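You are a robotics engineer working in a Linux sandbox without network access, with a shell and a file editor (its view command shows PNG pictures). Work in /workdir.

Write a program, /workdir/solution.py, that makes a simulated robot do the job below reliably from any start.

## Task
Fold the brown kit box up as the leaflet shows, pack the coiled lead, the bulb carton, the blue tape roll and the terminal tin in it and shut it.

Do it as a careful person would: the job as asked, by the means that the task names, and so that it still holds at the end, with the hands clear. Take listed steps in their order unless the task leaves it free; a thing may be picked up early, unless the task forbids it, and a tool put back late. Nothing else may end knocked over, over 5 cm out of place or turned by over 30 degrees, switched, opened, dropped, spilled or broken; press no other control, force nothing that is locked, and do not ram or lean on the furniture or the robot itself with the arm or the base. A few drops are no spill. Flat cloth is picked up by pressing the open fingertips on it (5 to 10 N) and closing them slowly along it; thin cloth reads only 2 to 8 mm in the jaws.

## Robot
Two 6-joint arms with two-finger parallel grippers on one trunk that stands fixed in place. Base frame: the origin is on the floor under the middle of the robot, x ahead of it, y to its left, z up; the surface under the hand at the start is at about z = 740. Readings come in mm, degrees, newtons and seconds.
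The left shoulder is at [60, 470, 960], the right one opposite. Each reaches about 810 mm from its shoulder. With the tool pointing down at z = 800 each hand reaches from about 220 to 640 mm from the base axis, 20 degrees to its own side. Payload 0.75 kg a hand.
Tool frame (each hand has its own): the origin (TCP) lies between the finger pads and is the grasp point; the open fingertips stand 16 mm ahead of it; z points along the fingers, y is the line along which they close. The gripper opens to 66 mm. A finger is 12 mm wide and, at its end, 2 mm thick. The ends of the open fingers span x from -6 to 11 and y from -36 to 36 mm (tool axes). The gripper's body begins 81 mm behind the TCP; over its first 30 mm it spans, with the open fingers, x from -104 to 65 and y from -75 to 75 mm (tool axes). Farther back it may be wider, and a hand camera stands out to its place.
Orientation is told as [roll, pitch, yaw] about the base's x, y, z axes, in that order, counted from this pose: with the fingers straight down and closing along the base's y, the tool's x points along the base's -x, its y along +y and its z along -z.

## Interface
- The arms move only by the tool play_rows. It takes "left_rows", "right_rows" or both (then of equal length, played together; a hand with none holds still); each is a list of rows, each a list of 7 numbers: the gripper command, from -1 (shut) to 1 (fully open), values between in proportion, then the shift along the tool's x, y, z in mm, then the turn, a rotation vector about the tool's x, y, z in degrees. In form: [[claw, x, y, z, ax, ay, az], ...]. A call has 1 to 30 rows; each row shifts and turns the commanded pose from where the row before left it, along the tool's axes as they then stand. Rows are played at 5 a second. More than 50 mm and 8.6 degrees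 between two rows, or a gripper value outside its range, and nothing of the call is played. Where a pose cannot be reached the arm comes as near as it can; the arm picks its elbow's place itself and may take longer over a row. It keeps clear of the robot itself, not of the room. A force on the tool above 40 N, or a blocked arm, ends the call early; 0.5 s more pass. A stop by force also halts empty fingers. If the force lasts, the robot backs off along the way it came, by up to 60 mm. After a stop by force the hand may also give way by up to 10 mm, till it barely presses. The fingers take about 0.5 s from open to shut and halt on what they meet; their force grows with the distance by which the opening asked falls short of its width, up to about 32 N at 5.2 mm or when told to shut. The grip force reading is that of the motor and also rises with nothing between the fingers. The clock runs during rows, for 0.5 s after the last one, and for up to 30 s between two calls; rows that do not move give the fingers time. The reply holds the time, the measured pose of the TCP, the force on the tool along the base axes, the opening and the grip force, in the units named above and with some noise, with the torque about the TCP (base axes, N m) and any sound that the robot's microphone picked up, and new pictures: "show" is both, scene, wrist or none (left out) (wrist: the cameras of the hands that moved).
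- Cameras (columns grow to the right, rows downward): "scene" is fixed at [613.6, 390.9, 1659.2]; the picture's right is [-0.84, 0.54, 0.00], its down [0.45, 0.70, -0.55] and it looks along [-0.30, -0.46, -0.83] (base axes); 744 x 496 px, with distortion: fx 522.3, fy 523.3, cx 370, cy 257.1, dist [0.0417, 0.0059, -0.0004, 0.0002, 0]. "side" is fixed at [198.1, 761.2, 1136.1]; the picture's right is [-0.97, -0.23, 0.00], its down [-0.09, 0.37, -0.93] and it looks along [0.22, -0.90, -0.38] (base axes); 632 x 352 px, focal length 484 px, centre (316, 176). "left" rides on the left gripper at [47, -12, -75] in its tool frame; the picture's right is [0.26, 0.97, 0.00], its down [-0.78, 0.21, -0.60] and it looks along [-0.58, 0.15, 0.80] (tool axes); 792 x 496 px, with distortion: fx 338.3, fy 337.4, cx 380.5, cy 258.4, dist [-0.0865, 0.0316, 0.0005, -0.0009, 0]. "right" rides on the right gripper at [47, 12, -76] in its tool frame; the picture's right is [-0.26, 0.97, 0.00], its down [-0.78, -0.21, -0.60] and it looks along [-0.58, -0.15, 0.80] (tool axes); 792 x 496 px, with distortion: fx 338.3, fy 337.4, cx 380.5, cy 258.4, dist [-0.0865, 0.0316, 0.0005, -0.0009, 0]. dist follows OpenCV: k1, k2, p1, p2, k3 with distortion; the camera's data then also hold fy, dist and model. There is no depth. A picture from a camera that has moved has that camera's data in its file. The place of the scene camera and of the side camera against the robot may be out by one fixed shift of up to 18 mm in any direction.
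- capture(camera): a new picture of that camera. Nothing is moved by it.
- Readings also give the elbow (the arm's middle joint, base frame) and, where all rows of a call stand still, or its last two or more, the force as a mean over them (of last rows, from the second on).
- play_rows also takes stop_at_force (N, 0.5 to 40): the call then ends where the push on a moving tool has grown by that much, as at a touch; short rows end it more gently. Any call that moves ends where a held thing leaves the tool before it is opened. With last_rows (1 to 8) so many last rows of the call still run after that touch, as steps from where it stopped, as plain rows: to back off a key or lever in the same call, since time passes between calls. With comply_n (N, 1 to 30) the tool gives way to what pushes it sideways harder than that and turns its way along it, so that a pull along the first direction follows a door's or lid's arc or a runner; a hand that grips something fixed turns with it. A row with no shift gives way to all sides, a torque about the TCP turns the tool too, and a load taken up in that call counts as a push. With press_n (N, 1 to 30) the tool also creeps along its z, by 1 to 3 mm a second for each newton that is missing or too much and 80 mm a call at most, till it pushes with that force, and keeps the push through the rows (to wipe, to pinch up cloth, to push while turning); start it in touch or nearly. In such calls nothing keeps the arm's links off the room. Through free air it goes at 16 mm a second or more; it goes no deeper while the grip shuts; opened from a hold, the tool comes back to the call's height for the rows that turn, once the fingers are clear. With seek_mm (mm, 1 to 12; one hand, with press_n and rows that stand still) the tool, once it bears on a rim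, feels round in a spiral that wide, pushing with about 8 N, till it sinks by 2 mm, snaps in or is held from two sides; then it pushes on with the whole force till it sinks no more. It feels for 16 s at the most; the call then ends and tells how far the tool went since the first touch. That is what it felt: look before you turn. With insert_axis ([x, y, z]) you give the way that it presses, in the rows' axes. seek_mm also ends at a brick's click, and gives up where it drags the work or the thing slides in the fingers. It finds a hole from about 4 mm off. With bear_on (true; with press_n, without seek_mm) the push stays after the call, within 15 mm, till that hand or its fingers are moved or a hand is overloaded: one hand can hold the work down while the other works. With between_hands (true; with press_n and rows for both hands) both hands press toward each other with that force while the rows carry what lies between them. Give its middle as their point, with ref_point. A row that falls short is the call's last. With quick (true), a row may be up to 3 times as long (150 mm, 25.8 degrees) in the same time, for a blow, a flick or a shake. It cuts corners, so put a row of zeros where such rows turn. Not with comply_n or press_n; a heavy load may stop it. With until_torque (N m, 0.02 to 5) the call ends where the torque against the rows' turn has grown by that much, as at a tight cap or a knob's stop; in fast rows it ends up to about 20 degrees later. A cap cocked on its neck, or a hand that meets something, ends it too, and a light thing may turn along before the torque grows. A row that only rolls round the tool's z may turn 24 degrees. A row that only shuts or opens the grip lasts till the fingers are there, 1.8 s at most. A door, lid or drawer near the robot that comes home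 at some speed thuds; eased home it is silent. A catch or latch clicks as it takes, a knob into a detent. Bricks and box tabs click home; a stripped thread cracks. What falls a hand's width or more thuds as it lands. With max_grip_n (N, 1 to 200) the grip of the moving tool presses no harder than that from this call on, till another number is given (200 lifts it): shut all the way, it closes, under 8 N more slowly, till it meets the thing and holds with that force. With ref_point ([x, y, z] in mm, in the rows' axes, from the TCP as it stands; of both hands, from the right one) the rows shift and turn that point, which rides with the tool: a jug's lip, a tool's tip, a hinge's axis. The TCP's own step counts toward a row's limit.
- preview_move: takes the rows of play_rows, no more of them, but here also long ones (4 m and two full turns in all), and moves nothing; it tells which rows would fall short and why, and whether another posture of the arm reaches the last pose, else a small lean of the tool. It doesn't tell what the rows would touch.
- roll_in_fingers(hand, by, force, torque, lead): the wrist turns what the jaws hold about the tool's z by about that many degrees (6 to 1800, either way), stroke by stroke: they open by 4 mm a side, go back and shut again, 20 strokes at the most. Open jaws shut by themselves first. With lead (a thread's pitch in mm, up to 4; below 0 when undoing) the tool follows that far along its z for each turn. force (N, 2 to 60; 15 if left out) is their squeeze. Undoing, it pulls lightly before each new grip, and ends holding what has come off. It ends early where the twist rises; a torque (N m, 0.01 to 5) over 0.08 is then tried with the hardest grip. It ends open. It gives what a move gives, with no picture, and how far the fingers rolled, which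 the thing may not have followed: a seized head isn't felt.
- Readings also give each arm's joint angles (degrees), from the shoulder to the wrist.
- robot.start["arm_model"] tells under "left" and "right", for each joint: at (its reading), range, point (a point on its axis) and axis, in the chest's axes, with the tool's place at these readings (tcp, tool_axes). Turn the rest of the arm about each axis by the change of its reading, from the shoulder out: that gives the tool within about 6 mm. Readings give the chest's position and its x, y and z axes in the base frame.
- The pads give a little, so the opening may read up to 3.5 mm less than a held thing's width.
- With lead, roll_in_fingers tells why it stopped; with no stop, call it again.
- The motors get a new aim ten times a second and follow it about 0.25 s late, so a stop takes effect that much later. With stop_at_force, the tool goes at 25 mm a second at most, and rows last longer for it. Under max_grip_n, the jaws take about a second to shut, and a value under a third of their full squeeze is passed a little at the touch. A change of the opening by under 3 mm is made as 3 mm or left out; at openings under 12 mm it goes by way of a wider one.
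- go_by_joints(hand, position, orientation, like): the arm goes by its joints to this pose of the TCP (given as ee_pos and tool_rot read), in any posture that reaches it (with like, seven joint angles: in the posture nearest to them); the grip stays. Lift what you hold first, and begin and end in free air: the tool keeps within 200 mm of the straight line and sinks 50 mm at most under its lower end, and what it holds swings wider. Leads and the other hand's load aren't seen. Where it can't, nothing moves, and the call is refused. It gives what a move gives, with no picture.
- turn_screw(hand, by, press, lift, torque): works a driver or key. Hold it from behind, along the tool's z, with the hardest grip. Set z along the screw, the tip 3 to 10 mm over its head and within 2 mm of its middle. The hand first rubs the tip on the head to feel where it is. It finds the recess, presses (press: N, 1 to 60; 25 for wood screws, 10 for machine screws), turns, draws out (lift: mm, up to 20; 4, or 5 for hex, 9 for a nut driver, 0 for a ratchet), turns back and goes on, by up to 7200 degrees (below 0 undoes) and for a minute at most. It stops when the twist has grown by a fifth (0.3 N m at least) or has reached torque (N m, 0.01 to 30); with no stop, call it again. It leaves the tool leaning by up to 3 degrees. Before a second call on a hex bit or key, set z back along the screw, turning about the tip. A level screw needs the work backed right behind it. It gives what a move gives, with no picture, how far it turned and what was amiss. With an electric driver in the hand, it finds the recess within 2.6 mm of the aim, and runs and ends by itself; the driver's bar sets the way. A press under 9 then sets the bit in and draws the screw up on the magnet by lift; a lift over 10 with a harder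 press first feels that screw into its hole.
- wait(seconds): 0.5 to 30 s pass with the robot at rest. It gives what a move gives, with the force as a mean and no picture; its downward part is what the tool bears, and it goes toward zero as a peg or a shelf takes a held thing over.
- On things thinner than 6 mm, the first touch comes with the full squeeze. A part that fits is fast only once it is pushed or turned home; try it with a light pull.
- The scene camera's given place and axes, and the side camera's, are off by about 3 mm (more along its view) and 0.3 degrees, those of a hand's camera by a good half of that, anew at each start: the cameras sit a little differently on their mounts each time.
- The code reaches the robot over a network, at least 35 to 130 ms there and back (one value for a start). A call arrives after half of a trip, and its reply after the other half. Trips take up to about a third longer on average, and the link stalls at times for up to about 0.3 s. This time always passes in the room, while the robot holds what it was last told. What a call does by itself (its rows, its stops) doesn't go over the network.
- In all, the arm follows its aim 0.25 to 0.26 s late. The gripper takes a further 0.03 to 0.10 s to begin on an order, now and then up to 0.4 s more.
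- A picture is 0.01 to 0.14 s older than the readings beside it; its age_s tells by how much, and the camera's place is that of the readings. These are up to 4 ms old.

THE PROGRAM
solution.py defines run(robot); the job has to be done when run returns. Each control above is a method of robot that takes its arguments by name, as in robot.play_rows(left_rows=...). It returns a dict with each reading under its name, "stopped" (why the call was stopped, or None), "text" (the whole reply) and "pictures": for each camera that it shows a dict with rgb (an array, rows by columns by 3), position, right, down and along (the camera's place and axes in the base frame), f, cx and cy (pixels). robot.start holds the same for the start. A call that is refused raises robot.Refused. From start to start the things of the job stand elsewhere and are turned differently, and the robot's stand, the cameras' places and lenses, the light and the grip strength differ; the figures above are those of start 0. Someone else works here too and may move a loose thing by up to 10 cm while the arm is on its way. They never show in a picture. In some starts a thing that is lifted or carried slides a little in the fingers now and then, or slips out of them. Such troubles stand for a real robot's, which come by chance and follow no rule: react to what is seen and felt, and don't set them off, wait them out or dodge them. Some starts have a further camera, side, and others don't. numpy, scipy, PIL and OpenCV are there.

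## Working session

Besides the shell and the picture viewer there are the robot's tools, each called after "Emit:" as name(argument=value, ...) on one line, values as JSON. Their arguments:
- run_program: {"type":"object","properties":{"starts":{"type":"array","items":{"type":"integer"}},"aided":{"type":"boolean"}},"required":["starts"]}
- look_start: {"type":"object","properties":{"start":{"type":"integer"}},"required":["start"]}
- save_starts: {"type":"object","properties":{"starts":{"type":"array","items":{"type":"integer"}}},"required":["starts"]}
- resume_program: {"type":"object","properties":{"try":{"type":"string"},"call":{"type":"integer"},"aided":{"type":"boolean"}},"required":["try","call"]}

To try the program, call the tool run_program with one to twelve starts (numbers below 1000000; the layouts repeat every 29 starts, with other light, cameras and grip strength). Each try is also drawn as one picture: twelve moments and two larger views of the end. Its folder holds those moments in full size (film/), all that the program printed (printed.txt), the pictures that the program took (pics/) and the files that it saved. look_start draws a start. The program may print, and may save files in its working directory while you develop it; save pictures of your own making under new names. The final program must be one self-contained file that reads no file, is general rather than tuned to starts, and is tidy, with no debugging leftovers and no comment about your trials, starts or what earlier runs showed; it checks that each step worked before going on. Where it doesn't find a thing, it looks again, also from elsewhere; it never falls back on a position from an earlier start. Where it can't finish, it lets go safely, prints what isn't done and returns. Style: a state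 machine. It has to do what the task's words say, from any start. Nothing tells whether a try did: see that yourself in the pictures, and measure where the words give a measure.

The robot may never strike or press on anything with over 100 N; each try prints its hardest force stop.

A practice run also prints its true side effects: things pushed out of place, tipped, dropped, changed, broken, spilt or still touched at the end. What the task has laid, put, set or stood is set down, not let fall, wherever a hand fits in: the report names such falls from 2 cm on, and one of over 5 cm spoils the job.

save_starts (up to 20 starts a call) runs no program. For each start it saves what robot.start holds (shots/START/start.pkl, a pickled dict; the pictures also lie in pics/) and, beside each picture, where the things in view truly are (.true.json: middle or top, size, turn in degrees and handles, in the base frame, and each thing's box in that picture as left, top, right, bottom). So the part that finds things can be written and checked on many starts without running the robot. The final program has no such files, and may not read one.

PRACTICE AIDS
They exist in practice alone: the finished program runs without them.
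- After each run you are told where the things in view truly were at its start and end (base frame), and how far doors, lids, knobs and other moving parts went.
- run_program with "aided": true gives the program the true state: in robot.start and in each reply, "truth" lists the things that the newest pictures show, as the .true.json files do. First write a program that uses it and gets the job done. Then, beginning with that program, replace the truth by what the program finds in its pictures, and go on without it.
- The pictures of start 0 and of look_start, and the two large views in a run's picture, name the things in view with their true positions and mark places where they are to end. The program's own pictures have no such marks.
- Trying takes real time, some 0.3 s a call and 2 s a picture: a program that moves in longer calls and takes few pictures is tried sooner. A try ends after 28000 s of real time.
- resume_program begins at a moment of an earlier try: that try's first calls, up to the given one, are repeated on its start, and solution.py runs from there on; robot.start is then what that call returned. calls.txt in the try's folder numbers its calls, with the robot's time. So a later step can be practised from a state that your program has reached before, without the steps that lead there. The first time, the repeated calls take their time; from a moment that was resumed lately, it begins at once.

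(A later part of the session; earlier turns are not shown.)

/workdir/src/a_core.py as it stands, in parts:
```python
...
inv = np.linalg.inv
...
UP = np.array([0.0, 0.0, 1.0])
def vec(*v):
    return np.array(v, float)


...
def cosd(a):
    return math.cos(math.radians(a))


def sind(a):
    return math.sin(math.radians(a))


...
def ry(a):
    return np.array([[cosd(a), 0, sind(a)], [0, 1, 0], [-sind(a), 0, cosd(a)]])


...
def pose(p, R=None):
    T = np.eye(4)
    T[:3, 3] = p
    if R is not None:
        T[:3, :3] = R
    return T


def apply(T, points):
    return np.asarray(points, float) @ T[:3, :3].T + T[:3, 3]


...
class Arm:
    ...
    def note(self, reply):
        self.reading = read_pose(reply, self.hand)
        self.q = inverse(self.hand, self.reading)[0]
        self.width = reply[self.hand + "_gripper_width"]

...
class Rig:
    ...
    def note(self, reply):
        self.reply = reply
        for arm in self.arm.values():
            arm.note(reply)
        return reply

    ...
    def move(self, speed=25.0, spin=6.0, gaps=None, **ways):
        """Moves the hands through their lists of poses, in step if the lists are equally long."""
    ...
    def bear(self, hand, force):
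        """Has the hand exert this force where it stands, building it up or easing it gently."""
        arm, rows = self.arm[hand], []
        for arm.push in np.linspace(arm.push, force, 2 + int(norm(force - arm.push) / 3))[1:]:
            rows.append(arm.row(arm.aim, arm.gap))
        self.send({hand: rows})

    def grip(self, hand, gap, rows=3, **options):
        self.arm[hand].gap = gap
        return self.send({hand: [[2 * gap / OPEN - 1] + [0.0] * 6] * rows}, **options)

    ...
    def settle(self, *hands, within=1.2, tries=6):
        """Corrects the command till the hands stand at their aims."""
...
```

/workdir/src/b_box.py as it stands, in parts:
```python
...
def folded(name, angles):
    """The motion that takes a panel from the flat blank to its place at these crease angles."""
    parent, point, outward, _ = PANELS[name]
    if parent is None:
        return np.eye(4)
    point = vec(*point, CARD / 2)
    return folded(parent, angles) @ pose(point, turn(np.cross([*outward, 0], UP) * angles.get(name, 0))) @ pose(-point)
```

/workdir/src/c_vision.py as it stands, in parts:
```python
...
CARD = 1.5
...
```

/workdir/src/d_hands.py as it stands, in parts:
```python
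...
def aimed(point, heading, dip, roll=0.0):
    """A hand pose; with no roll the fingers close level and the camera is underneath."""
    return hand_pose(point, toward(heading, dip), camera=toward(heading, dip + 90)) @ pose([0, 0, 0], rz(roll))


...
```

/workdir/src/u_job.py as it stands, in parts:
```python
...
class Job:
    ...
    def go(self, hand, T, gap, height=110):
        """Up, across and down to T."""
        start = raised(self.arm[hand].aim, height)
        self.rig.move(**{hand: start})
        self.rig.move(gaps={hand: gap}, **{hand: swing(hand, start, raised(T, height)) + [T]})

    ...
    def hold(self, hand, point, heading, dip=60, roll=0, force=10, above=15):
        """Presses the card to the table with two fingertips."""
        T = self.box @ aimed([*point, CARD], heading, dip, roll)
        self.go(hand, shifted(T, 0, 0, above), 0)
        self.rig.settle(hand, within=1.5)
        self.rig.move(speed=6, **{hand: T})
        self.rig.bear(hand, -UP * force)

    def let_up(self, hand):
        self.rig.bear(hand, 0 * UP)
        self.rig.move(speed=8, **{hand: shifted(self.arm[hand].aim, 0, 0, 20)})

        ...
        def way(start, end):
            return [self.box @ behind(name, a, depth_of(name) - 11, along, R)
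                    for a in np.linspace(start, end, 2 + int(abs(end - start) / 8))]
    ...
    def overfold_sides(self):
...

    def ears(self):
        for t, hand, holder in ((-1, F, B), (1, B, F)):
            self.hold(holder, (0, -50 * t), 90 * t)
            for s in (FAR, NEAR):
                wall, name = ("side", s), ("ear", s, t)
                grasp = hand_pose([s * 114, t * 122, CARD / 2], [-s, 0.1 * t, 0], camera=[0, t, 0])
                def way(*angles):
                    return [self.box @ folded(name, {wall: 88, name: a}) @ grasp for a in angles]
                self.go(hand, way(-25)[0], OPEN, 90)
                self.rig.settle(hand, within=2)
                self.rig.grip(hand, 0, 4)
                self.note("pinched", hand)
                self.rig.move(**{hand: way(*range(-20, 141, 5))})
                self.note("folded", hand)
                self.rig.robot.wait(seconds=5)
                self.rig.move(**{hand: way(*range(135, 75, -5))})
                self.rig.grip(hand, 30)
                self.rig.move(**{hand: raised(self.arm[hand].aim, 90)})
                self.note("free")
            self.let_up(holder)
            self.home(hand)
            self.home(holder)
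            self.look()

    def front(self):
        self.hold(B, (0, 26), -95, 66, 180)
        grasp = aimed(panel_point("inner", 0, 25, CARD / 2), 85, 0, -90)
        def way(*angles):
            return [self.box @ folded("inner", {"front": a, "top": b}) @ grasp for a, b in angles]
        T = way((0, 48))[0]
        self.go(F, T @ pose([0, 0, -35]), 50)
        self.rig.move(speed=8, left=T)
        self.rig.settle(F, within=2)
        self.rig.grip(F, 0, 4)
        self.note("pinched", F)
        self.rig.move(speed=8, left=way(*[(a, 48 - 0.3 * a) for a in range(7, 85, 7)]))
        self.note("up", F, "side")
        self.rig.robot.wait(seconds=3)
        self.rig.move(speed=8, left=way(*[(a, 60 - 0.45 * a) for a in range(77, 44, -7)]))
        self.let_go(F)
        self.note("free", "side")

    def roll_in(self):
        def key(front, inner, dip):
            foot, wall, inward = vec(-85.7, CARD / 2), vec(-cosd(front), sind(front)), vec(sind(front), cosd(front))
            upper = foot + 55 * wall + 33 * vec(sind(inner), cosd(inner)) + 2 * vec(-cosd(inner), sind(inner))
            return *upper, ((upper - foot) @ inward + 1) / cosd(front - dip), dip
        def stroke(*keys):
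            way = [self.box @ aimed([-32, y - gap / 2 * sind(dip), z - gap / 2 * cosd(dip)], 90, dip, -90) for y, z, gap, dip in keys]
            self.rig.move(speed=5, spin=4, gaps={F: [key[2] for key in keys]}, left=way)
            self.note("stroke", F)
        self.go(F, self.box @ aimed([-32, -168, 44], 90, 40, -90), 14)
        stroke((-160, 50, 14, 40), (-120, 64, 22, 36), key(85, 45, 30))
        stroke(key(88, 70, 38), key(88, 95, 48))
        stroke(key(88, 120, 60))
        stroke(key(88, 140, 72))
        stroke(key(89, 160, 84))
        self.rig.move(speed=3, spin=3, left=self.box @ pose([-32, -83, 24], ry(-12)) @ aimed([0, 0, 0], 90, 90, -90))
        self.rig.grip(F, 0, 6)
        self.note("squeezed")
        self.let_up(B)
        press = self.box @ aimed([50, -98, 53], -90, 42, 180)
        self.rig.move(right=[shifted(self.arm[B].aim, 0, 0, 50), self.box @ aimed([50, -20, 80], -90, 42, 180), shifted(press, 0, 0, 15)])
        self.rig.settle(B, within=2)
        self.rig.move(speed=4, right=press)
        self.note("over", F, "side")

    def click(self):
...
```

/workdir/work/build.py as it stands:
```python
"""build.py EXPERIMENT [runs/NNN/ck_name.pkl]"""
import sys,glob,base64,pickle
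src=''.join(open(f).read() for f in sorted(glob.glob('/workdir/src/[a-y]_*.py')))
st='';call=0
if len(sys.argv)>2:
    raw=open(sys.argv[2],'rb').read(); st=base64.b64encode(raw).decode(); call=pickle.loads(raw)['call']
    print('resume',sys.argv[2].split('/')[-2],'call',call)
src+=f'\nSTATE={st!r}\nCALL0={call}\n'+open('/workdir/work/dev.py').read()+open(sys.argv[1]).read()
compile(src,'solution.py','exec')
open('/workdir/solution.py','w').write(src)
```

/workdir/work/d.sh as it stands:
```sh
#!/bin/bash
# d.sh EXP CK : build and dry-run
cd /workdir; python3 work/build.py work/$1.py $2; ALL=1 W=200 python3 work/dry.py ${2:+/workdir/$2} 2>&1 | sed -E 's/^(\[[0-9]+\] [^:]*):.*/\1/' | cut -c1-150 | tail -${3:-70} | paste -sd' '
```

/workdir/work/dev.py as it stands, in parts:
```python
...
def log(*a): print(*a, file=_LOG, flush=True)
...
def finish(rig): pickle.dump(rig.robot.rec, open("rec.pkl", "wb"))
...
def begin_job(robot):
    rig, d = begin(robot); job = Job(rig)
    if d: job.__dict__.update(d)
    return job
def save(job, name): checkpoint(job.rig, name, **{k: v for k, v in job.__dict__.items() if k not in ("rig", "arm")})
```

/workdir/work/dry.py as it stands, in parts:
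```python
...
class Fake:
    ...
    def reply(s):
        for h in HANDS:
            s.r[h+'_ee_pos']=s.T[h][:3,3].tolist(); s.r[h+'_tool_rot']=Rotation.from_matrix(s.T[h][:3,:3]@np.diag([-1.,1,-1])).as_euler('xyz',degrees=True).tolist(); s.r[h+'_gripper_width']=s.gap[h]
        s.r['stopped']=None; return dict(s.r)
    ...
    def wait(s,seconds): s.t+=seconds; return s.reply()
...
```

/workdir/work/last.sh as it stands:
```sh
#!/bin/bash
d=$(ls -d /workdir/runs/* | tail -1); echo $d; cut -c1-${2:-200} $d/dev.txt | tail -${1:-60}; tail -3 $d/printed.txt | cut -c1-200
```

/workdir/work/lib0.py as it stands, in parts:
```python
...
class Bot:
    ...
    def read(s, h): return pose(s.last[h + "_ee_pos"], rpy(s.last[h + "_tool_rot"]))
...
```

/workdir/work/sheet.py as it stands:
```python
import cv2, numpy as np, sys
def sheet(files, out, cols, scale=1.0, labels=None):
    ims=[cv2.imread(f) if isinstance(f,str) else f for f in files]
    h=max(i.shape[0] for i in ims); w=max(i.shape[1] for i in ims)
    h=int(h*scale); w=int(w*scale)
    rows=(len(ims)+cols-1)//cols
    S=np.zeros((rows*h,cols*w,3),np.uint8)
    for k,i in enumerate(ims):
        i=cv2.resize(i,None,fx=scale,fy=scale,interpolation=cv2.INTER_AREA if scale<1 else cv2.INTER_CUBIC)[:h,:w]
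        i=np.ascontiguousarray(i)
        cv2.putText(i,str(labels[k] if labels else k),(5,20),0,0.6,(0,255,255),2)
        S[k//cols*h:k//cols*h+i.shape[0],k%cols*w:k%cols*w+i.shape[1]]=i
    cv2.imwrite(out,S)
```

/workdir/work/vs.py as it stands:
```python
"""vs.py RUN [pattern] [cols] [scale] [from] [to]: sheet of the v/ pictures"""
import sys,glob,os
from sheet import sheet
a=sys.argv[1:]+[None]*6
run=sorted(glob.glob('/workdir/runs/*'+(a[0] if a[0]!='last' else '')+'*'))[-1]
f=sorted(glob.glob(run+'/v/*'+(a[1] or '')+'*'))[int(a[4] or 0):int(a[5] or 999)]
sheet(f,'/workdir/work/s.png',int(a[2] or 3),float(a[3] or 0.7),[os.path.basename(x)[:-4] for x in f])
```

```bash
cd /workdir; work/last.sh 200 | cut -c1-150; cd work; python3 vs.py last "" 4 0.45
```

```text
/workdir/runs/033_start5
[61] seesaw: box [312.0, 10.0, 758.0] -177.0 tilt 13 | 
       L at [ -17.7 -179.7  191.3] miss [-2.3 -0.3  1.3] w 66.0 R at [101.3  57.2  -1.9] miss [-1.7 -2.8  4.1] w 0.0
[64] outside: box [311.0, 10.0, 761.0] -177.0 tilt 15 | 
       L at [ -21.6 -198.1   27.5] miss [-0.1  1.3  0.8] w 40.0 R at [101.1  56.9  -2.5] miss [-1.9 -3.1  3.5] w 0.0
[68] inside: box [311.0, 10.0, 763.0] -177.0 tilt 17 | FW=2
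       L at [ -21.8 -137.1   26.8] miss [-0.4  0.3  0.2] w 40.0 R at [100.7  56.7  -2.8] miss [-2.3 -3.3  3.2] w 0.0
[70] pinched: box [312.0, 11.0, 758.0] -177.0 tilt 13 | RS=-6 FW=7 WT=23 IW=3
       L at [ -21.  -137.4   27.1] miss [0.4 0.1 0.5] w 2.5 R at [100.9  56.4  -2.7] miss [-2.1 -3.6  3.3] w 0.0
[72] down: box [314.0, 8.0, 741.0] -177.0 tilt 0 | RS=-2 WT=62 IW=2
       L at [ -25.8 -135.7    1.8] miss [-0.8  2.1  1.9] w 2.5 R at [104.3  60.3  24.5] miss [1.3 0.3 1.5] w 0.0
[75] cranked: box [316.0, 8.0, 741.0] -177.0 tilt 0 | WT=98
       L at [ -27.4 -136.     3. ] miss [-2.4  2.5  3.2] w 2.0 R at [  8.  200.5 190.7] miss [3.6 0.5 0.7] w 65.8
[76] cranked: box [312.0, 8.0, 741.0] -179.0 tilt 0 | WT=49
       L at [ -28.4 -136.5    2.2] miss [-3.4  1.1  2.2] w 1.8 R at [  8.2 200.8 190.8] miss [3.7 0.8 0.8] w 65.8
[76] look: box [312.0, 8.0, 741.0] -179.0 tilt 0 | WT=49
CHECKPOINT handle 76
[77] look: box [326.0, -22.0, 741.0] 179.0 tilt 0 | WT=49
[79] tilted: box [321.0, -23.0, 765.0] 178.0 tilt 16 | WT=50
       L at [ -22.4 -137.9   33.4] miss [-2.2 -0.2  1. ] w 1.8 R at [  6.7 169.3 190.8] miss [3.6 1.2 0.8] w 65.8
[84] outside: box [321.0, -22.0, 765.0] 178.0 tilt 16 | WT=50
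       L at [ -22.  -138.4   34. ] miss [-1.8 -0.8  1.6] w 1.8 R at [-122.4   29.8   69. ] miss [ 1.5 -0.2 -0.8] w 65.8
[86] inside: box [320.0, -22.0, 765.0] 178.0 tilt 16 | WT=50
       L at [ -21.9 -138.5   34.2] miss [-1.7 -0.9  1.8] w 1.8 R at [-94.8  30.7  70.8] miss [0.4 0.7 1.8] w 65.8
[88] pinched: box [317.0, -23.0, 765.0] 177.0 tilt 17 | LS=29 WT=50
       L at [ -21.  -137.6   34.7] miss [-0.8  0.   2.2] w 1.8 R at [-94.9  31.9  71.7] miss [0.4 1.9 2.6] w 1.5
[89] down: box [325.0, -21.0, 741.0] 177.0 tilt 0 | LS=63 WT=50
       L at [ -30.4 -138.9    2.3] miss [-5.4 -1.3  2.3] w 1.8 R at [-98.3  29.7  29.4] miss [-1.6 -0.3  6.4] w 1.5
[90] cranked: box [329.0, -22.0, 741.0] 178.0 tilt 0 | LS=69 WT=50
       L at [ -30.8 -139.5    2.1] miss [-5.8 -1.8  2.1] w 1.8 R at [-98.8  28.1  30.7] miss [-4.1 -1.9  6.8] w 1.5
[94] look: box [328.0, -23.0, 741.0] 178.0 tilt 0 | LS=47 WT=50
[95] look: box [454.0, 10.0, 741.0] 177.0 tilt 0 | LS=47 WT=49
[97] tilted: box [459.0, 9.0, 770.0] 175.0 tilt 17 | LS=47 WT=50
       L at [ -32.1 -138.    19.9] miss [-4.5 -0.4  2.1] w 1.8 R at [124.6 207.4 194.1] miss [1.3 0.7 4.1] w 66.0
[101] outside: box [459.0, 9.0, 770.0] 175.0 tilt 17 | LS=47 WT=50
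       L at [ -32.2 -137.8   19.9] miss [-4.6 -0.2  2.1] w 1.8 R at [122.9  31.   68.8] miss [-1.  1. -1.] w 66.0
[105] inside: box [459.0, 8.0, 770.0] 175.0 tilt 17 | LS=47 WT=50
       L at [ -32.3 -137.8   19.8] miss [-4.7 -0.2  2. ] w 1.8 R at [96.2 30.5 68.9] miss [ 0.9  0.5 -0.1] w 66.0
[107] pinched: box [458.0, 7.0, 767.0] 176.0 tilt 17 | LS=47 RS=27 WT=48 BW=3
       L at [ -31.9 -137.    19.9] miss [-4.3  0.6  2. ] w 1.8 R at [98.3 29.5 68.5] miss [ 3.1 -0.5 -0.6] w 1.8
[108] down: box [456.0, 11.0, 743.0] 176.0 tilt 1 | LS=47 RS=63 FW=2 WT=49
       L at [ -29.8 -140.6    2.8] miss [-4.8 -3.   2.8] w 1.8 R at [97.  27.4 24.2] miss [ 0.4 -2.6  1.2] w 1.5
[109] cranked: box [456.0, 9.0, 742.0] 176.0 tilt 0 | LS=47 RS=70 WT=49
       L at [ -28.6 -138.3    3.8] miss [-3.6 -0.6  3.8] w 1.8 R at [95.1 30.1 24.5] miss [0.5 0.1 0.7] w 1.5
[113] look: box [455.0, 8.0, 742.0] 176.0 tilt 0 | LS=47 RS=47 WT=48
[118] look: box [382.0, -2.0, 741.0] 179.0 tilt 0 | LS=47? RS=46? WT=50
CHECKPOINT raised 118
```

```bash
cd /workdir; python3 - <<'E'
s=open('src/u_job.py').read()
i=s.index('''        self.rig.move(speed=3, spin=3, left=self.box @ pose([-32, -83, 24]''')
s=s[:i]+'''        self.rig.move(speed=3, spin=3, left=self.box @ pose([-32, -80, 13], ry(-12)) @ aimed([0, 0, 0], 90, 90, -90))
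        self.note("deep")
        self.rig.grip(F, 0, 6)
        self.note("squeezed", F)
        self.rig.note(self.rig.robot.wait(seconds=2))
        self.note("waited")
        self.rig.grip(F, 30)
        self.note("free", F)
'''
open('src/u_job.py','w').write(s)
E
cat > work/e18.py <<'E'
def run(robot):
    job = begin_job(robot)
    try:
        job.overfold_sides(); save(job, "sides")
        job.ears(); save(job, "ears")
        job.front(); save(job, "front")
        job.roll_in(); save(job, "rolled")
    except Trouble as e: log("TROUBLE", e)
    finish(job.rig)
E
work/d.sh e18 runs/033_start5/ck_raised.pkl
```

```text
resume 033_start5 call 118
[137] folded [138] held 155 173 [148] folded [149] held 155 162 [156] look CHECKPOINT sides 156 [176] pinched [179] folded [183] free [193] pinched [196] folded [200] free [206] look [226] pinched [229] folded [233] free [243] pinched [246] folded [250] free [256] look CHECKPOINT ears 256 [278] pinched [281] up [286] free CHECKPOINT front 286 [290] stroke [292] stroke [294] stroke [296] stroke [298] stroke [299] deep [301] squeezed [302] waited [304] free CHECKPOINT rolled 304 
```

Emit:
resume_program(try="033_start5", call=118, aided=true)

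```text
start 5: the program ran to its end; ended at 300 s after 50 calls; force stops 0; side effects: kit box is still touched; kit box left front ear is still touched; picture: runs/034_start5/film.png
truly, at the start (base frame, mm): brown kit box middle [413.0, 9.0, 741.0], turned 179.0 degrees; coiled lead middle [277.0, 240.0, 750.0], turned 178.0 degrees; brown kit box inside top [413.0, 8.0, 742.0], turned 179.0 degrees; bulb carton middle [526.0, 295.0, 754.0], turned -119.0 degrees; blue tape roll middle [604.0, 184.0, 749.0], turned 116.0 degrees; terminal tin middle [328.0, -432.0, 750.0], turned 172.0 degrees; brown kit box right back ear middle [299.0, -101.0, 741.0], turned to 0.0 degrees (shut 90.0, open 0.0); brown kit box back wall middle [411.0, -103.0, 741.0], turned to -0.0 degrees (shut 90.0, open 0.0); brown kit box inner wall middle [416.0, 179.0, 741.0], turned to -0.0 degrees (shut 90.0, open 0.0); brown kit box right side middle [300.0, 11.0, 741.0], turned to -0.0 degrees (shut 90.0, open 0.0); brown kit box right lid wing middle [306.0, -212.0, 741.0], turned to 0.0 degrees (shut 90.0, open 0.0); brown kit box wall top middle [415.0, 150.0, 741.0], turned to -0.0 degrees (shut 90.0, open 0.0); brown kit box lid middle [409.0, -210.0, 741.0], turned to 0.0 degrees (shut 90.0, open 0.0); brown kit box front wall middle [415.0, 121.0, 741.0], turned to -0.0 degrees (shut 90.0, open 0.0); brown kit box left front ear middle [527.0, 119.0, 741.0], turned to -0.0 degrees (shut 90.0, open 0.0); brown kit box left back ear middle [524.0, -104.0, 741.0], turned to 0.0 degrees (shut 90.0, open 0.0)
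truly, at the end (base frame, mm): brown kit box middle [388.0, -15.0, 743.0], turned -168.0 degrees; coiled lead middle [277.0, 240.0, 750.0], turned 178.0 degrees; brown kit box inside top [388.0, -16.0, 744.0], turned -168.0 degrees; bulb carton middle [526.0, 298.0, 754.0], turned -118.0 degrees; blue tape roll middle [604.0, 184.0, 749.0], turned 116.0 degrees; terminal tin middle [328.0, -432.0, 750.0], turned 172.0 degrees; brown kit box left front ear middle [453.0, 113.0, 771.0], turned to 1.9 degrees (shut 90.0, open 0.0); brown kit box back wall middle [412.0, -124.0, 741.0], turned to 1.3 degrees (shut 90.0, open 0.0); brown kit box front wall middle [364.0, 95.0, 746.0], turned to 0.7 degrees (shut 90.0, open 0.0); brown kit box right side middle [305.0, -34.0, 769.0], turned to 93.1 degrees (shut 90.0, open 0.0); brown kit box wall top middle [358.0, 122.0, 749.0], turned to 48.9 degrees (shut 90.0, open 0.0); brown kit box inner wall middle [355.0, 139.0, 772.0], turned to 0.6 degrees (shut 90.0, open 0.0); brown kit box left side middle [477.0, 4.0, 769.0], turned to 79.6 degrees (shut 90.0, open 0.0); brown kit box left back ear middle [508.0, -102.0, 765.0], turned to -15.5 degrees (shut 90.0, open 0.0); brown kit box right back ear middle [313.0, -141.0, 768.0], turned to -33.0 degrees (shut 90.0, open 0.0); brown kit box lid middle [435.0, -229.0, 741.0], turned to -0.0 degrees (shut 90.0, open 0.0)
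truly, parts that move: brown kit box right back ear turns from 90 (shut) to 0 (open) degrees: 0 at the start, -61.8 to 0 on the way, -33 at the end; brown kit box back wall turns from 90 (shut) to 0 (open) degrees: -0 at the start, -1.4 to 2.9 on the way, 1.3 at the end; brown kit box inner wall turns from 90 (shut) to 0 (open) degrees: -0 at the start, -0 to 2.9 on the way, 0.6 at the end; brown kit box right side turns from 90 (shut) to 0 (open) degrees: -0 at the start, -5.6 to 156.8 on the way, 93.1 at the end; brown kit box right lid wing turns from 90 (shut) to 0 (open) degrees: 0 at the start, 0 to 0.1 on the way, 0.1 at the end; brown kit box wall top turns from 90 (shut) to 0 (open) degrees: -0 at the start, -0 to 98.2 on the way, 48.9 at the end; brown kit box lid turns from 90 (shut) to 0 (open) degrees: 0 at the start, -0.1 to 0.2 on the way, -0 at the end; brown kit box front wall turns from 90 (shut) to 0 (open) degrees: -0 at the start, -1 to 6.8 on the way, 0.7 at the end
```

```bash
cd /workdir; work/last.sh 200 | cut -c1-150 | grep -v "^    " ; work/last.sh 22 | cut -c1-150; cd work; python3 vs.py last "" 4 0.45 8
```

```text
/workdir/runs/034_start5
[137] folded: box [380.0, -2.0, 741.0] 180.0 tilt 0 | LS=151 RS=46 LFE=-39 LBE=-39 WT=49
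[138] held 155 161: box [379.0, -1.0, 741.0] -180.0 tilt 0 | LS=160 RS=46 LFE=-71 LBE=-72 WT=49
[149] folded: box [384.0, -4.0, 741.0] 179.0 tilt 0 | LS=95 RS=152 LFE=-38 RFE=-42 LBE=-39 RBE=-42 WT=49
[150] held 155 158: box [385.0, -3.0, 741.0] 178.0 tilt 0 | LS=95 RS=157 LFE=-38 RFE=-62 LBE=-39 RBE=-62 WT=49
[157] look: box [385.0, -2.0, 741.0] 178.0 tilt 0 | LS=95? RS=93? LFE=-38? RFE=-33 LBE=-39 RBE=-33 WT=49
CHECKPOINT sides 157
[167] pinched: box [387.0, 0.0, 742.0] 178.0 tilt 0 | LS=90 RS=93 LFE=-26 RFE=-33? LBE=-39 RBE=-33 WT=49
   STOPPED 168 stopped in row 20 (left hand): the arm was blocked; the commanded pose is now the measured one
TROUBLE stopped in row 20 (left hand): the arm was blocked; the commanded pose is now the measured one
/workdir/runs/034_start5
[137] folded: box [380.0, -2.0, 741.0] 180.0 tilt 0 | LS=151 RS=46 LFE=-39 LBE=-39 WT=49
       L at [-22.2 -47.9  19.6] miss [-4.5 -2.9 -0.8] w 66.0 R at [-2.7 46.1  3.5] miss [-2.7 -3.9  2. ] w 0.0
[138] held 155 161: box [379.0, -1.0, 741.0] -180.0 tilt 0 | LS=160 RS=46 LFE=-71 LBE=-72 WT=49
       L at [-12.  -43.2  18.1] miss [ 5.7  1.8 -2.4] w 66.0 R at [-2.1 45.7  3.6] miss [-2.1 -4.3  2.1] w 0.0
[149] folded: box [384.0, -4.0, 741.0] 179.0 tilt 0 | LS=95 RS=152 LFE=-38 RFE=-42 LBE=-39 RBE=-42 WT=49
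       L at [ 20.6 -40.1  21. ] miss [2.9 4.9 0.6] w 66.0 R at [-5.9 48.1  3.6] miss [-5.9 -1.9  2.1] w 0.0
[150] held 155 158: box [385.0, -3.0, 741.0] 178.0 tilt 0 | LS=95 RS=157 LFE=-38 RFE=-62 LBE=-39 RBE=-62 WT=49
       L at [ 16.9 -43.2  18.9] miss [-0.8  1.8 -1.6] w 66.0 R at [-6.8 47.1  3.6] miss [-6.8 -2.9  2.1] w 0.0
[157] look: box [385.0, -2.0, 741.0] 178.0 tilt 0 | LS=95? RS=93? LFE=-38? RFE=-33 LBE=-39 RBE=-33 WT=49
CHECKPOINT sides 157
[167] pinched: box [387.0, 0.0, 742.0] 178.0 tilt 0 | LS=90 RS=93 LFE=-26 RFE=-33? LBE=-39 RBE=-33 WT=49
       L at [-104.3 -120.9   23.5] miss [-0.5 -2.6 -4.4] w 1.5 R at [-1.3 48.   3.6] miss [-1.3 -2.   2.1] w 0.0
   STOPPED 168 stopped in row 20 (left hand): the arm was blocked; the commanded pose is now the measured one
TROUBLE stopped in row 20 (left hand): the arm was blocked; the commanded pose is now the measured oneTraceback (most recent call last):
  File "/workdir/work/vs.py", line 7, in <module>
    sheet(f,'/workdir/work/s.png',int(a[2] or 3),float(a[3] or 0.7),[os.path.basename(x)[:-4] for x in f])
    ~~~~~^^^^^^^^^^^^^^^^^^^^^^^^^^^^^^^^^^^^^^^^^^^^^^^^^^^^^^^^^^^^^^^^^^^^^^^^^^^^^^^^^^^^^^^^^^^^^^^^^
  File "/workdir/work/sheet.py", line 4, in sheet
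    h=max(i.shape[0] for i in ims); w=max(i.shape[1] for i in ims)
ValueError: max() iterable argument is empty
```

```bash
cd /workdir; python3 - <<'E'
s=open('src/u_job.py').read()
s=s.replace('''            self.hold(holder, (0, -50 * t), 90 * t)
''','''            self.hold(holder, (0, -50 * t), 90 * t)
            if hand == F:
                self.flatten()
''')
s=s.replace('''    def ears(self):
''','''    def flatten(self):
        """Presses the inner wall down again, out of the ears' way."""
        def at(a):
            return self.box @ aimed(apply(folded("top", {"top": a}), [0, -172, 4]), 90, 90 - a / 3)
        self.go(F, at(70), 0, 90)
        self.rig.move(speed=6, left=[at(a) for a in (50, 30, 10, -8)])
        self.rig.bear(F, -UP * 4)
        self.rig.robot.wait(seconds=4)
        self.note("flat")
        self.let_up(F)
        self.note("let up")

    def ears(self):
''')
s=s.replace('''        self.go(F, T @ pose([0, 0, -35]), 50)
''','''        self.go(F, self.box @ pose([0, -32, 0]) @ inv(self.box) @ T, 58)
        self.rig.settle(F, within=2)
''')
open('src/u_job.py','w').write(s)
E
cat > work/e18.py <<'E'
def run(robot):
    job = begin_job(robot)
    try:
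        job.ears(); save(job, "ears")
        job.front(); save(job, "front")
        job.roll_in(); save(job, "rolled")
    except Trouble as e: log("TROUBLE", e)
    finish(job.rig)
E
work/d.sh e18 runs/034_start5/ck_sides.pkl
```

```text
resume 034_start5 call 157
[172] flat [174] let up [184] pinched [187] folded [191] free [201] pinched [204] folded [208] free [214] look [234] pinched [237] folded [241] free [251] pinched [254] folded [258] free [264] look CHECKPOINT ears 264 [292] pinched [295] up [300] free CHECKPOINT front 300 [304] stroke [306] stroke [308] stroke [310] stroke [312] stroke [313] deep [315] squeezed [316] waited [318] free CHECKPOINT rolled 318 
```

Emit:
resume_program(try="034_start5", call=157, aided=true)

```text
start 5: the program ran to its end; ended at 515 s after 119 calls; force stops 0; side effects: kit box is still touched; kit box inner is still touched; picture: runs/035_start5/film.png
truly, at the start (base frame, mm): brown kit box middle [413.0, 9.0, 741.0], turned 179.0 degrees; coiled lead middle [277.0, 240.0, 750.0], turned 178.0 degrees; brown kit box inside top [413.0, 8.0, 742.0], turned 179.0 degrees; bulb carton middle [526.0, 295.0, 754.0], turned -119.0 degrees; blue tape roll middle [604.0, 184.0, 749.0], turned 116.0 degrees; terminal tin middle [328.0, -432.0, 750.0], turned 172.0 degrees; brown kit box right back ear middle [299.0, -101.0, 741.0], turned to 0.0 degrees (shut 90.0, open 0.0); brown kit box back wall middle [411.0, -103.0, 741.0], turned to -0.0 degrees (shut 90.0, open 0.0); brown kit box inner wall middle [416.0, 179.0, 741.0], turned to -0.0 degrees (shut 90.0, open 0.0); brown kit box right side middle [300.0, 11.0, 741.0], turned to -0.0 degrees (shut 90.0, open 0.0); brown kit box right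 lid wing middle [306.0, -212.0, 741.0], turned to 0.0 degrees (shut 90.0, open 0.0); brown kit box wall top middle [415.0, 150.0, 741.0], turned to -0.0 degrees (shut 90.0, open 0.0); brown kit box lid middle [409.0, -210.0, 741.0], turned to 0.0 degrees (shut 90.0, open 0.0); brown kit box front wall middle [415.0, 121.0, 741.0], turned to -0.0 degrees (shut 90.0, open 0.0); brown kit box left front ear middle [527.0, 119.0, 741.0], turned to -0.0 degrees (shut 90.0, open 0.0); brown kit box left back ear middle [524.0, -104.0, 741.0], turned to 0.0 degrees (shut 90.0, open 0.0)
truly, at the end (base frame, mm): brown kit box middle [390.0, -2.0, 741.0], turned 179.0 degrees; coiled lead middle [277.0, 240.0, 750.0], turned 178.0 degrees; brown kit box inside top [390.0, -3.0, 742.0], turned 179.0 degrees; bulb carton middle [526.0, 298.0, 754.0], turned -118.0 degrees; blue tape roll middle [604.0, 184.0, 749.0], turned 116.0 degrees; terminal tin middle [328.0, -432.0, 750.0], turned 172.0 degrees; brown kit box wall top middle [392.0, 82.0, 794.0], turned to 94.8 degrees (shut 90.0, open 0.0); brown kit box inner wall middle [391.0, 64.0, 772.0], turned to 52.0 degrees (shut 90.0, open 0.0); brown kit box front wall middle [392.0, 84.0, 768.0], turned to 88.6 degrees (shut 90.0, open 0.0); brown kit box left back ear middle [445.0, -91.0, 767.0], turned to 79.6 degrees (shut 90.0, open 0.0); brown kit box back wall middle [387.0, -114.0, 741.0], turned to 0.1 degrees (shut 90.0, open 0.0); brown kit box right back ear middle [330.0, -88.0, 767.0], turned to 79.9 degrees (shut 90.0, open 0.0); brown kit box left side middle [476.0, -4.0, 768.0], turned to 90.2 degrees (shut 90.0, open 0.0); brown kit box right side middle [303.0, 0.0, 768.0], turned to 90.1 degrees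 (shut 90.0, open 0.0); brown kit box right front ear middle [335.0, 82.0, 767.0], turned to 89.6 degrees (shut 90.0, open 0.0); brown kit box lid middle [384.0, -221.0, 741.0], turned to -0.1 degrees (shut 90.0, open 0.0)
truly, parts that move: brown kit box right back ear turns from 90 (shut) to 0 (open) degrees: 0 at the start, -61.8 to 139.9 on the way, 79.9 at the end; brown kit box back wall turns from 90 (shut) to 0 (open) degrees: -0 at the start, -0.8 to 0.5 on the way, 0.1 at the end; brown kit box inner wall turns from 90 (shut) to 0 (open) degrees: -0 at the start, -3.7 to 60.8 on the way, 52 at the end; brown kit box right side turns from 90 (shut) to 0 (open) degrees: -0 at the start, -0 to 156.8 on the way, 90.1 at the end; brown kit box right lid wing turns from 90 (shut) to 0 (open) degrees: 0 at the start, 0 to 0.1 on the way, 0.1 at the end; brown kit box wall top turns from 90 (shut) to 0 (open) degrees: -0 at the start, -0 to 100.2 on the way, 94.8 at the end; brown kit box lid turns from 90 (shut) to 0 (open) degrees: 0 at the start, -0.2 to 0 on the way, -0.1 at the end; brown kit box front wall turns from 90 (shut) to 0 (open) degrees: -0 at the start, -0.1 to 90.8 on the way, 88.6 at the end
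```

```bash
cd /workdir; work/last.sh 200 | cut -c1-150 | grep -v "^     " | head -24; work/last.sh 22 | cut -c1-150; cd work; python3 vs.py last "" 4 0.45 8
```

```text
/workdir/runs/035_start5
[170] flat: box [387.0, 0.0, 741.0] 178.0 tilt 0 | LS=95 RS=93 LFE=-38 RFE=-33 LBE=-39 RBE=-33 WT=2 IW=-2
[172] let up: box [387.0, 0.0, 741.0] 178.0 tilt 0 | LS=95 RS=93 LFE=-38 RFE=-33 LBE=-39 RBE=-33 WT=17
[176] pinched: box [387.0, 0.0, 742.0] 178.0 tilt 0 | LS=90 RS=93 LFE=-26 RFE=-33? LBE=-39 RBE=-33 WT=18
[179] folded: box [388.0, 0.0, 742.0] 178.0 tilt 0 | LS=88 RS=93 LFE=139 RFE=-33? LBE=-39 RBE=-33 WT=18
[183] free: box [388.0, 0.0, 741.0] 178.0 tilt 0 | LS=88 RS=93 LFE=80 RFE=-33? LBE=-39 RBE=-33 WT=18
[188] pinched: box [387.0, 0.0, 741.0] 179.0 tilt 0 | LS=88 RS=89 LFE=80 RFE=-24 LBE=-39 RBE=-33 WT=18
[191] folded: box [387.0, 0.0, 741.0] 179.0 tilt 0 | LS=88 RS=88 LFE=80 RFE=141 LBE=-39 RBE=-33 WT=18
[195] free: box [387.0, 0.0, 741.0] 179.0 tilt 0 | LS=88 RS=88 LFE=80 RFE=81 LBE=-39 RBE=-33 WT=18
[201] look: box [387.0, 0.0, 741.0] 179.0 tilt 0 | LS=88? RS=88? LFE=80 RFE=81 LBE=-39? RBE=-33 WT=18
[213] pinched: box [388.0, -2.0, 742.0] 178.0 tilt 0 | LS=88 RS=88 LFE=80 RFE=81 LBE=-25 RBE=-33? WT=18
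[216] folded: box [388.0, -2.0, 741.0] 179.0 tilt 0 | LS=86 RS=88 LFE=80 RFE=81 LBE=139 RBE=-33 WT=18
[220] free: box [388.0, -2.0, 741.0] 179.0 tilt 0 | LS=86 RS=88 LFE=80 RFE=81 LBE=80 RBE=-33 WT=18
[225] pinched: box [388.0, -2.0, 741.0] 179.0 tilt 0 | LS=86 RS=88 LFE=80 RFE=81 LBE=80? RBE=-24 WT=18
[228] folded: box [389.0, -2.0, 742.0] 179.0 tilt 0 | LS=86 RS=86 LFE=80 RFE=81 LBE=80 RBE=140 WT=18
[232] free: box [389.0, -2.0, 741.0] 179.0 tilt 0 | LS=86 RS=87 LFE=80 RFE=81 LBE=80 RBE=80 WT=18
[238] look: box [389.0, -3.0, 741.0] 179.0 tilt 0 | LS=86? RS=87? LFE=80 RFE=81 LBE=80 RBE=80 WT=18
CHECKPOINT ears 238
[250] pinched: box [390.0, -2.0, 741.0] 179.0 tilt 0 | LS=86 RS=87 LFE=80 RFE=81 LBE=80 RBE=80 FW=4 WT=40 IW=4
[253] up: box [390.0, -2.0, 741.0] 179.0 tilt 0 | LS=84 RS=85 LFE=89 RFE=89 LBE=80 RBE=80 FW=84 WT=24
[258] free: box [389.0, -1.0, 741.0] 179.0 tilt 0 | LS=84 RS=85 LFE=82 RFE=82 LBE=80 RBE=80 FW=45 WT=30
CHECKPOINT front 258
[262] stroke: box [389.0, -1.0, 741.0] 179.0 tilt 0 | LS=84 RS=84 LFE=89 RFE=89 LBE=80 RBE=80 FW=86 WT=41 IW=2
[264] stroke: box [389.0, -1.0, 741.0] 179.0 tilt 0 | LS=86 RS=86 LFE=97 RFE=97 LBE=80 RBE=80 FW=91 WT=70 IW=10
/workdir/runs/035_start5
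[258] free: box [389.0, -1.0, 741.0] 179.0 tilt 0 | LS=84 RS=85 LFE=82 RFE=82 LBE=80 RBE=80 FW=45 WT=30
       L at [  -5.7 -125.   115. ] miss [-1.8 -0.8 -0.9] w 66.0 R at [-2.  23.6  3.6] miss [-2.  -2.4  2.1] w 0.0
CHECKPOINT front 258
[262] stroke: box [389.0, -1.0, 741.0] 179.0 tilt 0 | LS=84 RS=84 LFE=89 RFE=89 LBE=80 RBE=80 FW=86 WT=41 IW=2
       L at [-37.  -82.2  61.9] miss [-5.  -2.7  0.4] w 43.8 R at [-2.  23.7  3.6] miss [-2.  -2.3  2.1] w 0.0
[264] stroke: box [389.0, -1.0, 741.0] 179.0 tilt 0 | LS=86 RS=86 LFE=97 RFE=97 LBE=80 RBE=80 FW=91 WT=70 IW=10
       L at [-38.1 -72.4  45.5] miss [-6.1 -1.3  5.5] w 44.8 R at [-2.  23.7  3.6] miss [-2.  -2.3  2.1] w 0.0
[266] stroke: box [389.0, -2.0, 741.0] 179.0 tilt 0 | LS=89 RS=89 LFE=95 RFE=95 LBE=80 RBE=80 FW=91 WT=85 IW=20
       L at [-39.9 -73.8  40.5] miss [-7.9 -1.   8.1] w 34.0 R at [-2.1 23.8  3.5] miss [-2.1 -2.2  2. ] w 0.0
[268] stroke: box [389.0, -2.0, 741.0] 179.0 tilt 0 | LS=90 RS=90 LFE=90 RFE=90 LBE=80 RBE=80 FW=90 WT=100 IW=31
       L at [-39.9 -76.8  35.2] miss [-7.9 -0.6  7.2] w 24.2 R at [-2.1 23.8  3.6] miss [-2.1 -2.2  2.1] w 0.0
[270] stroke: box [389.0, -2.0, 741.0] 179.0 tilt 0 | LS=90 RS=90 LFE=90 RFE=90 LBE=80 RBE=80 FW=90 WT=100 IW=59
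       L at [-39.9 -80.4  31.8] miss [-7.9 -0.1  7.1] w 15.0 R at [-2.1 23.9  3.5] miss [-2.1 -2.1  2. ] w 0.0
[271] deep: box [389.0, -2.0, 741.0] 179.0 tilt 0 | LS=90 RS=90 LFE=90 RFE=90 LBE=80 RBE=80 FW=90 WT=100 IW=59
       L at [-40.9 -79.6  28.8] miss [-8.9  0.4 15.8] w 16.5 R at [-2.2 24.   3.5] miss [-2.2 -2.   2. ] w 0.0
[273] squeezed: box [389.0, -2.0, 741.0] 179.0 tilt 0 | LS=90 RS=90 LFE=90 RFE=90 LBE=80 RBE=80 FW=90 WT=99 IW=60
       L at [-41.1 -79.6  28.6] miss [-9.1  0.4 15.6] w 16.0 R at [-2.3 24.1  3.4] miss [-2.3 -1.9  1.9] w 0.0
[274] waited: box [389.0, -2.0, 741.0] 179.0 tilt 0 | LS=90 RS=90 LFE=90 RFE=90 LBE=80 RBE=80 FW=90 WT=99 IW=61
       L at [-41.2 -79.5  28.6] miss [-9.2  0.5 15.6] w 15.8 R at [-2.3 24.2  3.4] miss [-2.3 -1.8  1.9] w 0.0
[276] free: box [390.0, -2.0, 741.0] 179.0 tilt 0 | LS=90 RS=90 LFE=90 RFE=90 LBE=80 RBE=80 FW=89 WT=95 IW=52
       L at [-41.5 -78.9  28.6] miss [-9.5  1.1 15.6] w 30.0 R at [-2.2 24.2  3.5] miss [-2.2 -1.8  2. ] w 0.0
CHECKPOINT rolled 276
```

```bash
cd /workdir; ls runs/035_start5/v | tail -9; cd work; python3 vs.py last "" 2 0.9 13; python3 - <<'E'
import pickle,glob
rec=pickle.load(open('/workdir/runs/035_start5/rec.pkl','rb'))
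for n,k,kw,r in rec:
    if n>=268:
        print(n,k,r.get('left_finger_force'),r.get('left_gripper_width'),r.get('left_contact_force'),[ (a,b) for a,b in r.items() if 'sound' in a])
    if n==273:
        for t in r.get('truth',[]):
            if 'wall' in t['name'] or t['name']=='brown kit box': print({a:b for a,b in t.items() if a not in('box','boxes')})
E
```

```text
0253_up_side.png
0258_free_side.png
0262_stroke_left.png
0264_stroke_left.png
0266_stroke_left.png
0268_stroke_left.png
0270_stroke_left.png
0273_squeezed_left.png
0276_free_left.png
268 capture None None None []
269 play_rows 8.0 15.0 [-7.3, 7.3, 9.6] []
270 capture None None None []
271 play_rows 12.0 16.5 [-11.0, 12.1, 18.7] []
272 play_rows 27.0 16.0 [-11.4, 13.3, 17.9] []
273 capture None None None []
{'name': 'brown kit box', 'centre': [389.0, -2.0, 741.0], 'size': [172.0, 171.0, 2.0], 'yaw': 179.0, 'tilt': 0, 'foot_top_z': [740.0, 742.0]}
{'name': 'brown kit box wall top', 'centre': [391.0, 80.0, 793.0], 'moves': 'turns', 'axis': [1.0, -0.02, 0.0], 'pivot': [391.0, 83.0, 794.0], 'now': 99.0, 'shut_open': [90.0, 0.0]}
{'name': 'brown kit box inner wall', 'centre': [391.0, 69.0, 768.0], 'handles': [[391.0, 62.0, 752.0]], 'moves': 'turns', 'axis': [1.0, -0.02, 0.0], 'pivot': [391.0, 78.0, 793.0], 'now': 60.2, 'shut_open': [90.0, 0.0]}
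{'name': 'brown kit box front wall', 'centre': [391.0, 83.0, 768.0], 'moves': 'turns', 'axis': [1.0, -0.02, 0.0], 'pivot': [391.0, 84.0, 741.0], 'now': 90.5, 'shut_open': [90.0, 0.0]}
{'name': 'brown kit box back wall', 'centre': [387.0, -114.0, 741.0], 'moves': 'turns', 'axis': [-1.0, 0.02, 0.0], 'pivot': [388.0, -87.0, 741.0], 'now': 0.1, 'shut_open': [90.0, 0.0]}
274 wait 27.2 15.8 [-10.7, 11.9, 19.0] []
275 play_rows 0.1 30.0 [6.1, -5.6, 0.9] []
276 capture None None None []
```

View /workdir/work/s.png

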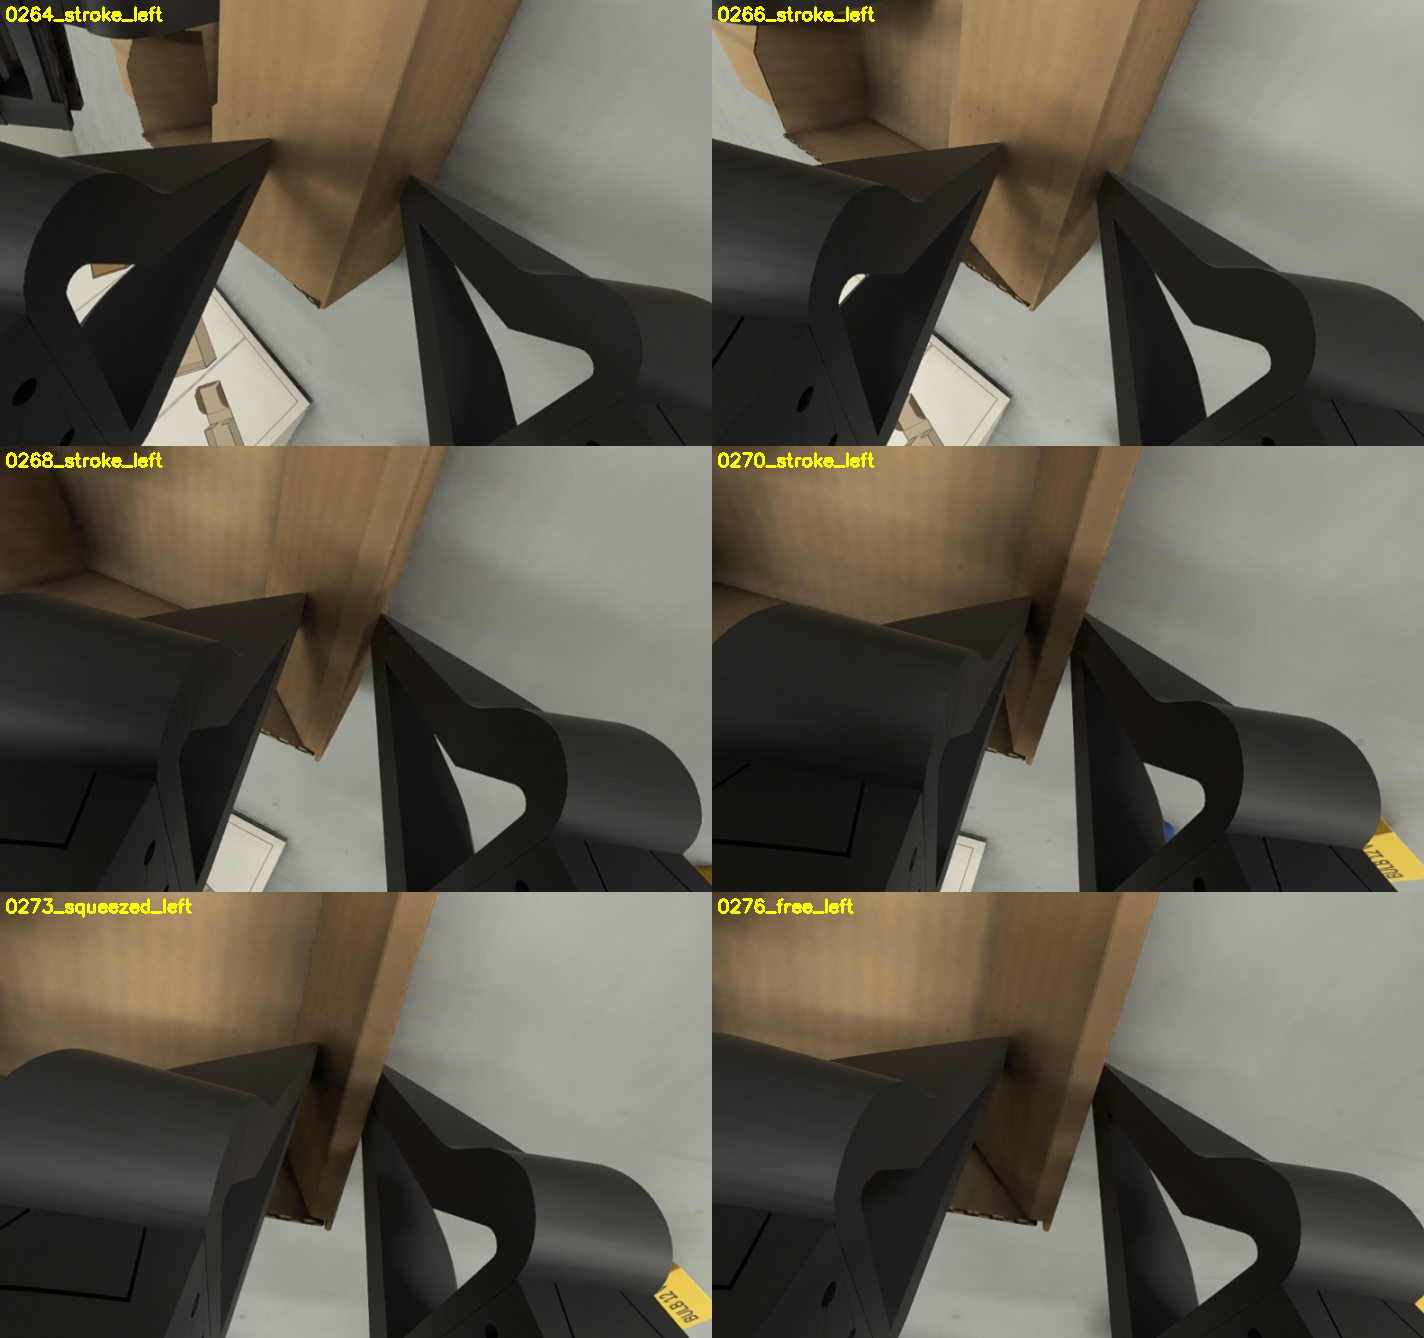

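```bash
cd /workdir; python3 - <<'E'
s=open('src/u_job.py').read()
i=s.index('''    def roll_in(self):''')
s=s[:i]+'''    def roll_in(self):
        def key(front, inner, dip, radius=42):
            foot, wall, inward = vec(-85.7, CARD / 2), vec(-cosd(front), sind(front)), vec(sind(front), cosd(front))
            upper = foot + 55 * wall + radius * vec(sind(inner), cosd(inner)) + 2 * vec(-cosd(inner), sind(inner))
            return *upper, ((upper - foot) @ inward + 1) / cosd(front - dip), dip
        def stroke(*keys):
            way = [self.box @ aimed([-15, y - gap / 2 * sind(dip), z - gap / 2 * cosd(dip)], 90, dip, -90) for y, z, gap, dip in keys]
            self.rig.move(speed=5, spin=4, gaps={F: [key[2] for key in keys]}, left=way)
            self.note("stroke", F)
        self.go(F, self.box @ aimed([-15, -168, 44], 90, 40, -90), 14)
        stroke((-160, 50, 14, 40), (-120, 64, 22, 36), key(85, 45, 30))
        self.arm[F].push = -4 * UP
        stroke(key(88, 70, 38), key(88, 95, 48))
        stroke(key(88, 120, 60))
        stroke(key(88, 140, 72))
        stroke(key(89, 160, 84))
        self.rig.move(speed=3, spin=3, left=self.box @ aimed([-15, -76, 12], 90, 90, -90))
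        self.note("deep")
        self.rig.grip(F, 0, 6)
        self.note("squeezed", F); log(self.rig.reply["text"][-300:])
        self.rig.note(self.rig.robot.wait(seconds=2))
        self.note("waited")
        self.rig.grip(F, 30)
        self.note("free", F)
'''
open('src/u_job.py','w').write(s)
E
cat > work/e18.py <<'E'
def run(robot):
    job = begin_job(robot)
    try:
        job.roll_in(); save(job, "rolled")
    except Trouble as e: log("TROUBLE", e)
    finish(job.rig)
E
work/d.sh e18 runs/035_start5/ck_front.pkl
```

```text
resume 035_start5 call 258
[262] stroke [264] stroke [266] stroke [268] stroke [270] stroke    DRY {'l.rail~other.cam': 5.9} [271] deep    DRY {'l.rail~other.cam': 5.9} [273] squeezed : 0.0 right_finger_force: 21.4 right_joint angles: [47.1, 43.4, 0.0, 87.5, 27.3, 32.9, 123.2] right_elbow: [230.1, -287.0, 1137.0] left joints allow a turn about the tool's z of: [210.0, -130.0] chest position: [-0.2, 0.2, 960.1] chest axes: [[1.0, 0.0, 0.0002], [0.0, 1.0, 0.0], [-0.0002, 0.0, 1.0]] [274] waited    DRY {'l.rail~other.cam': 5.9} [276] free CHECKPOINT rolled 276 
```

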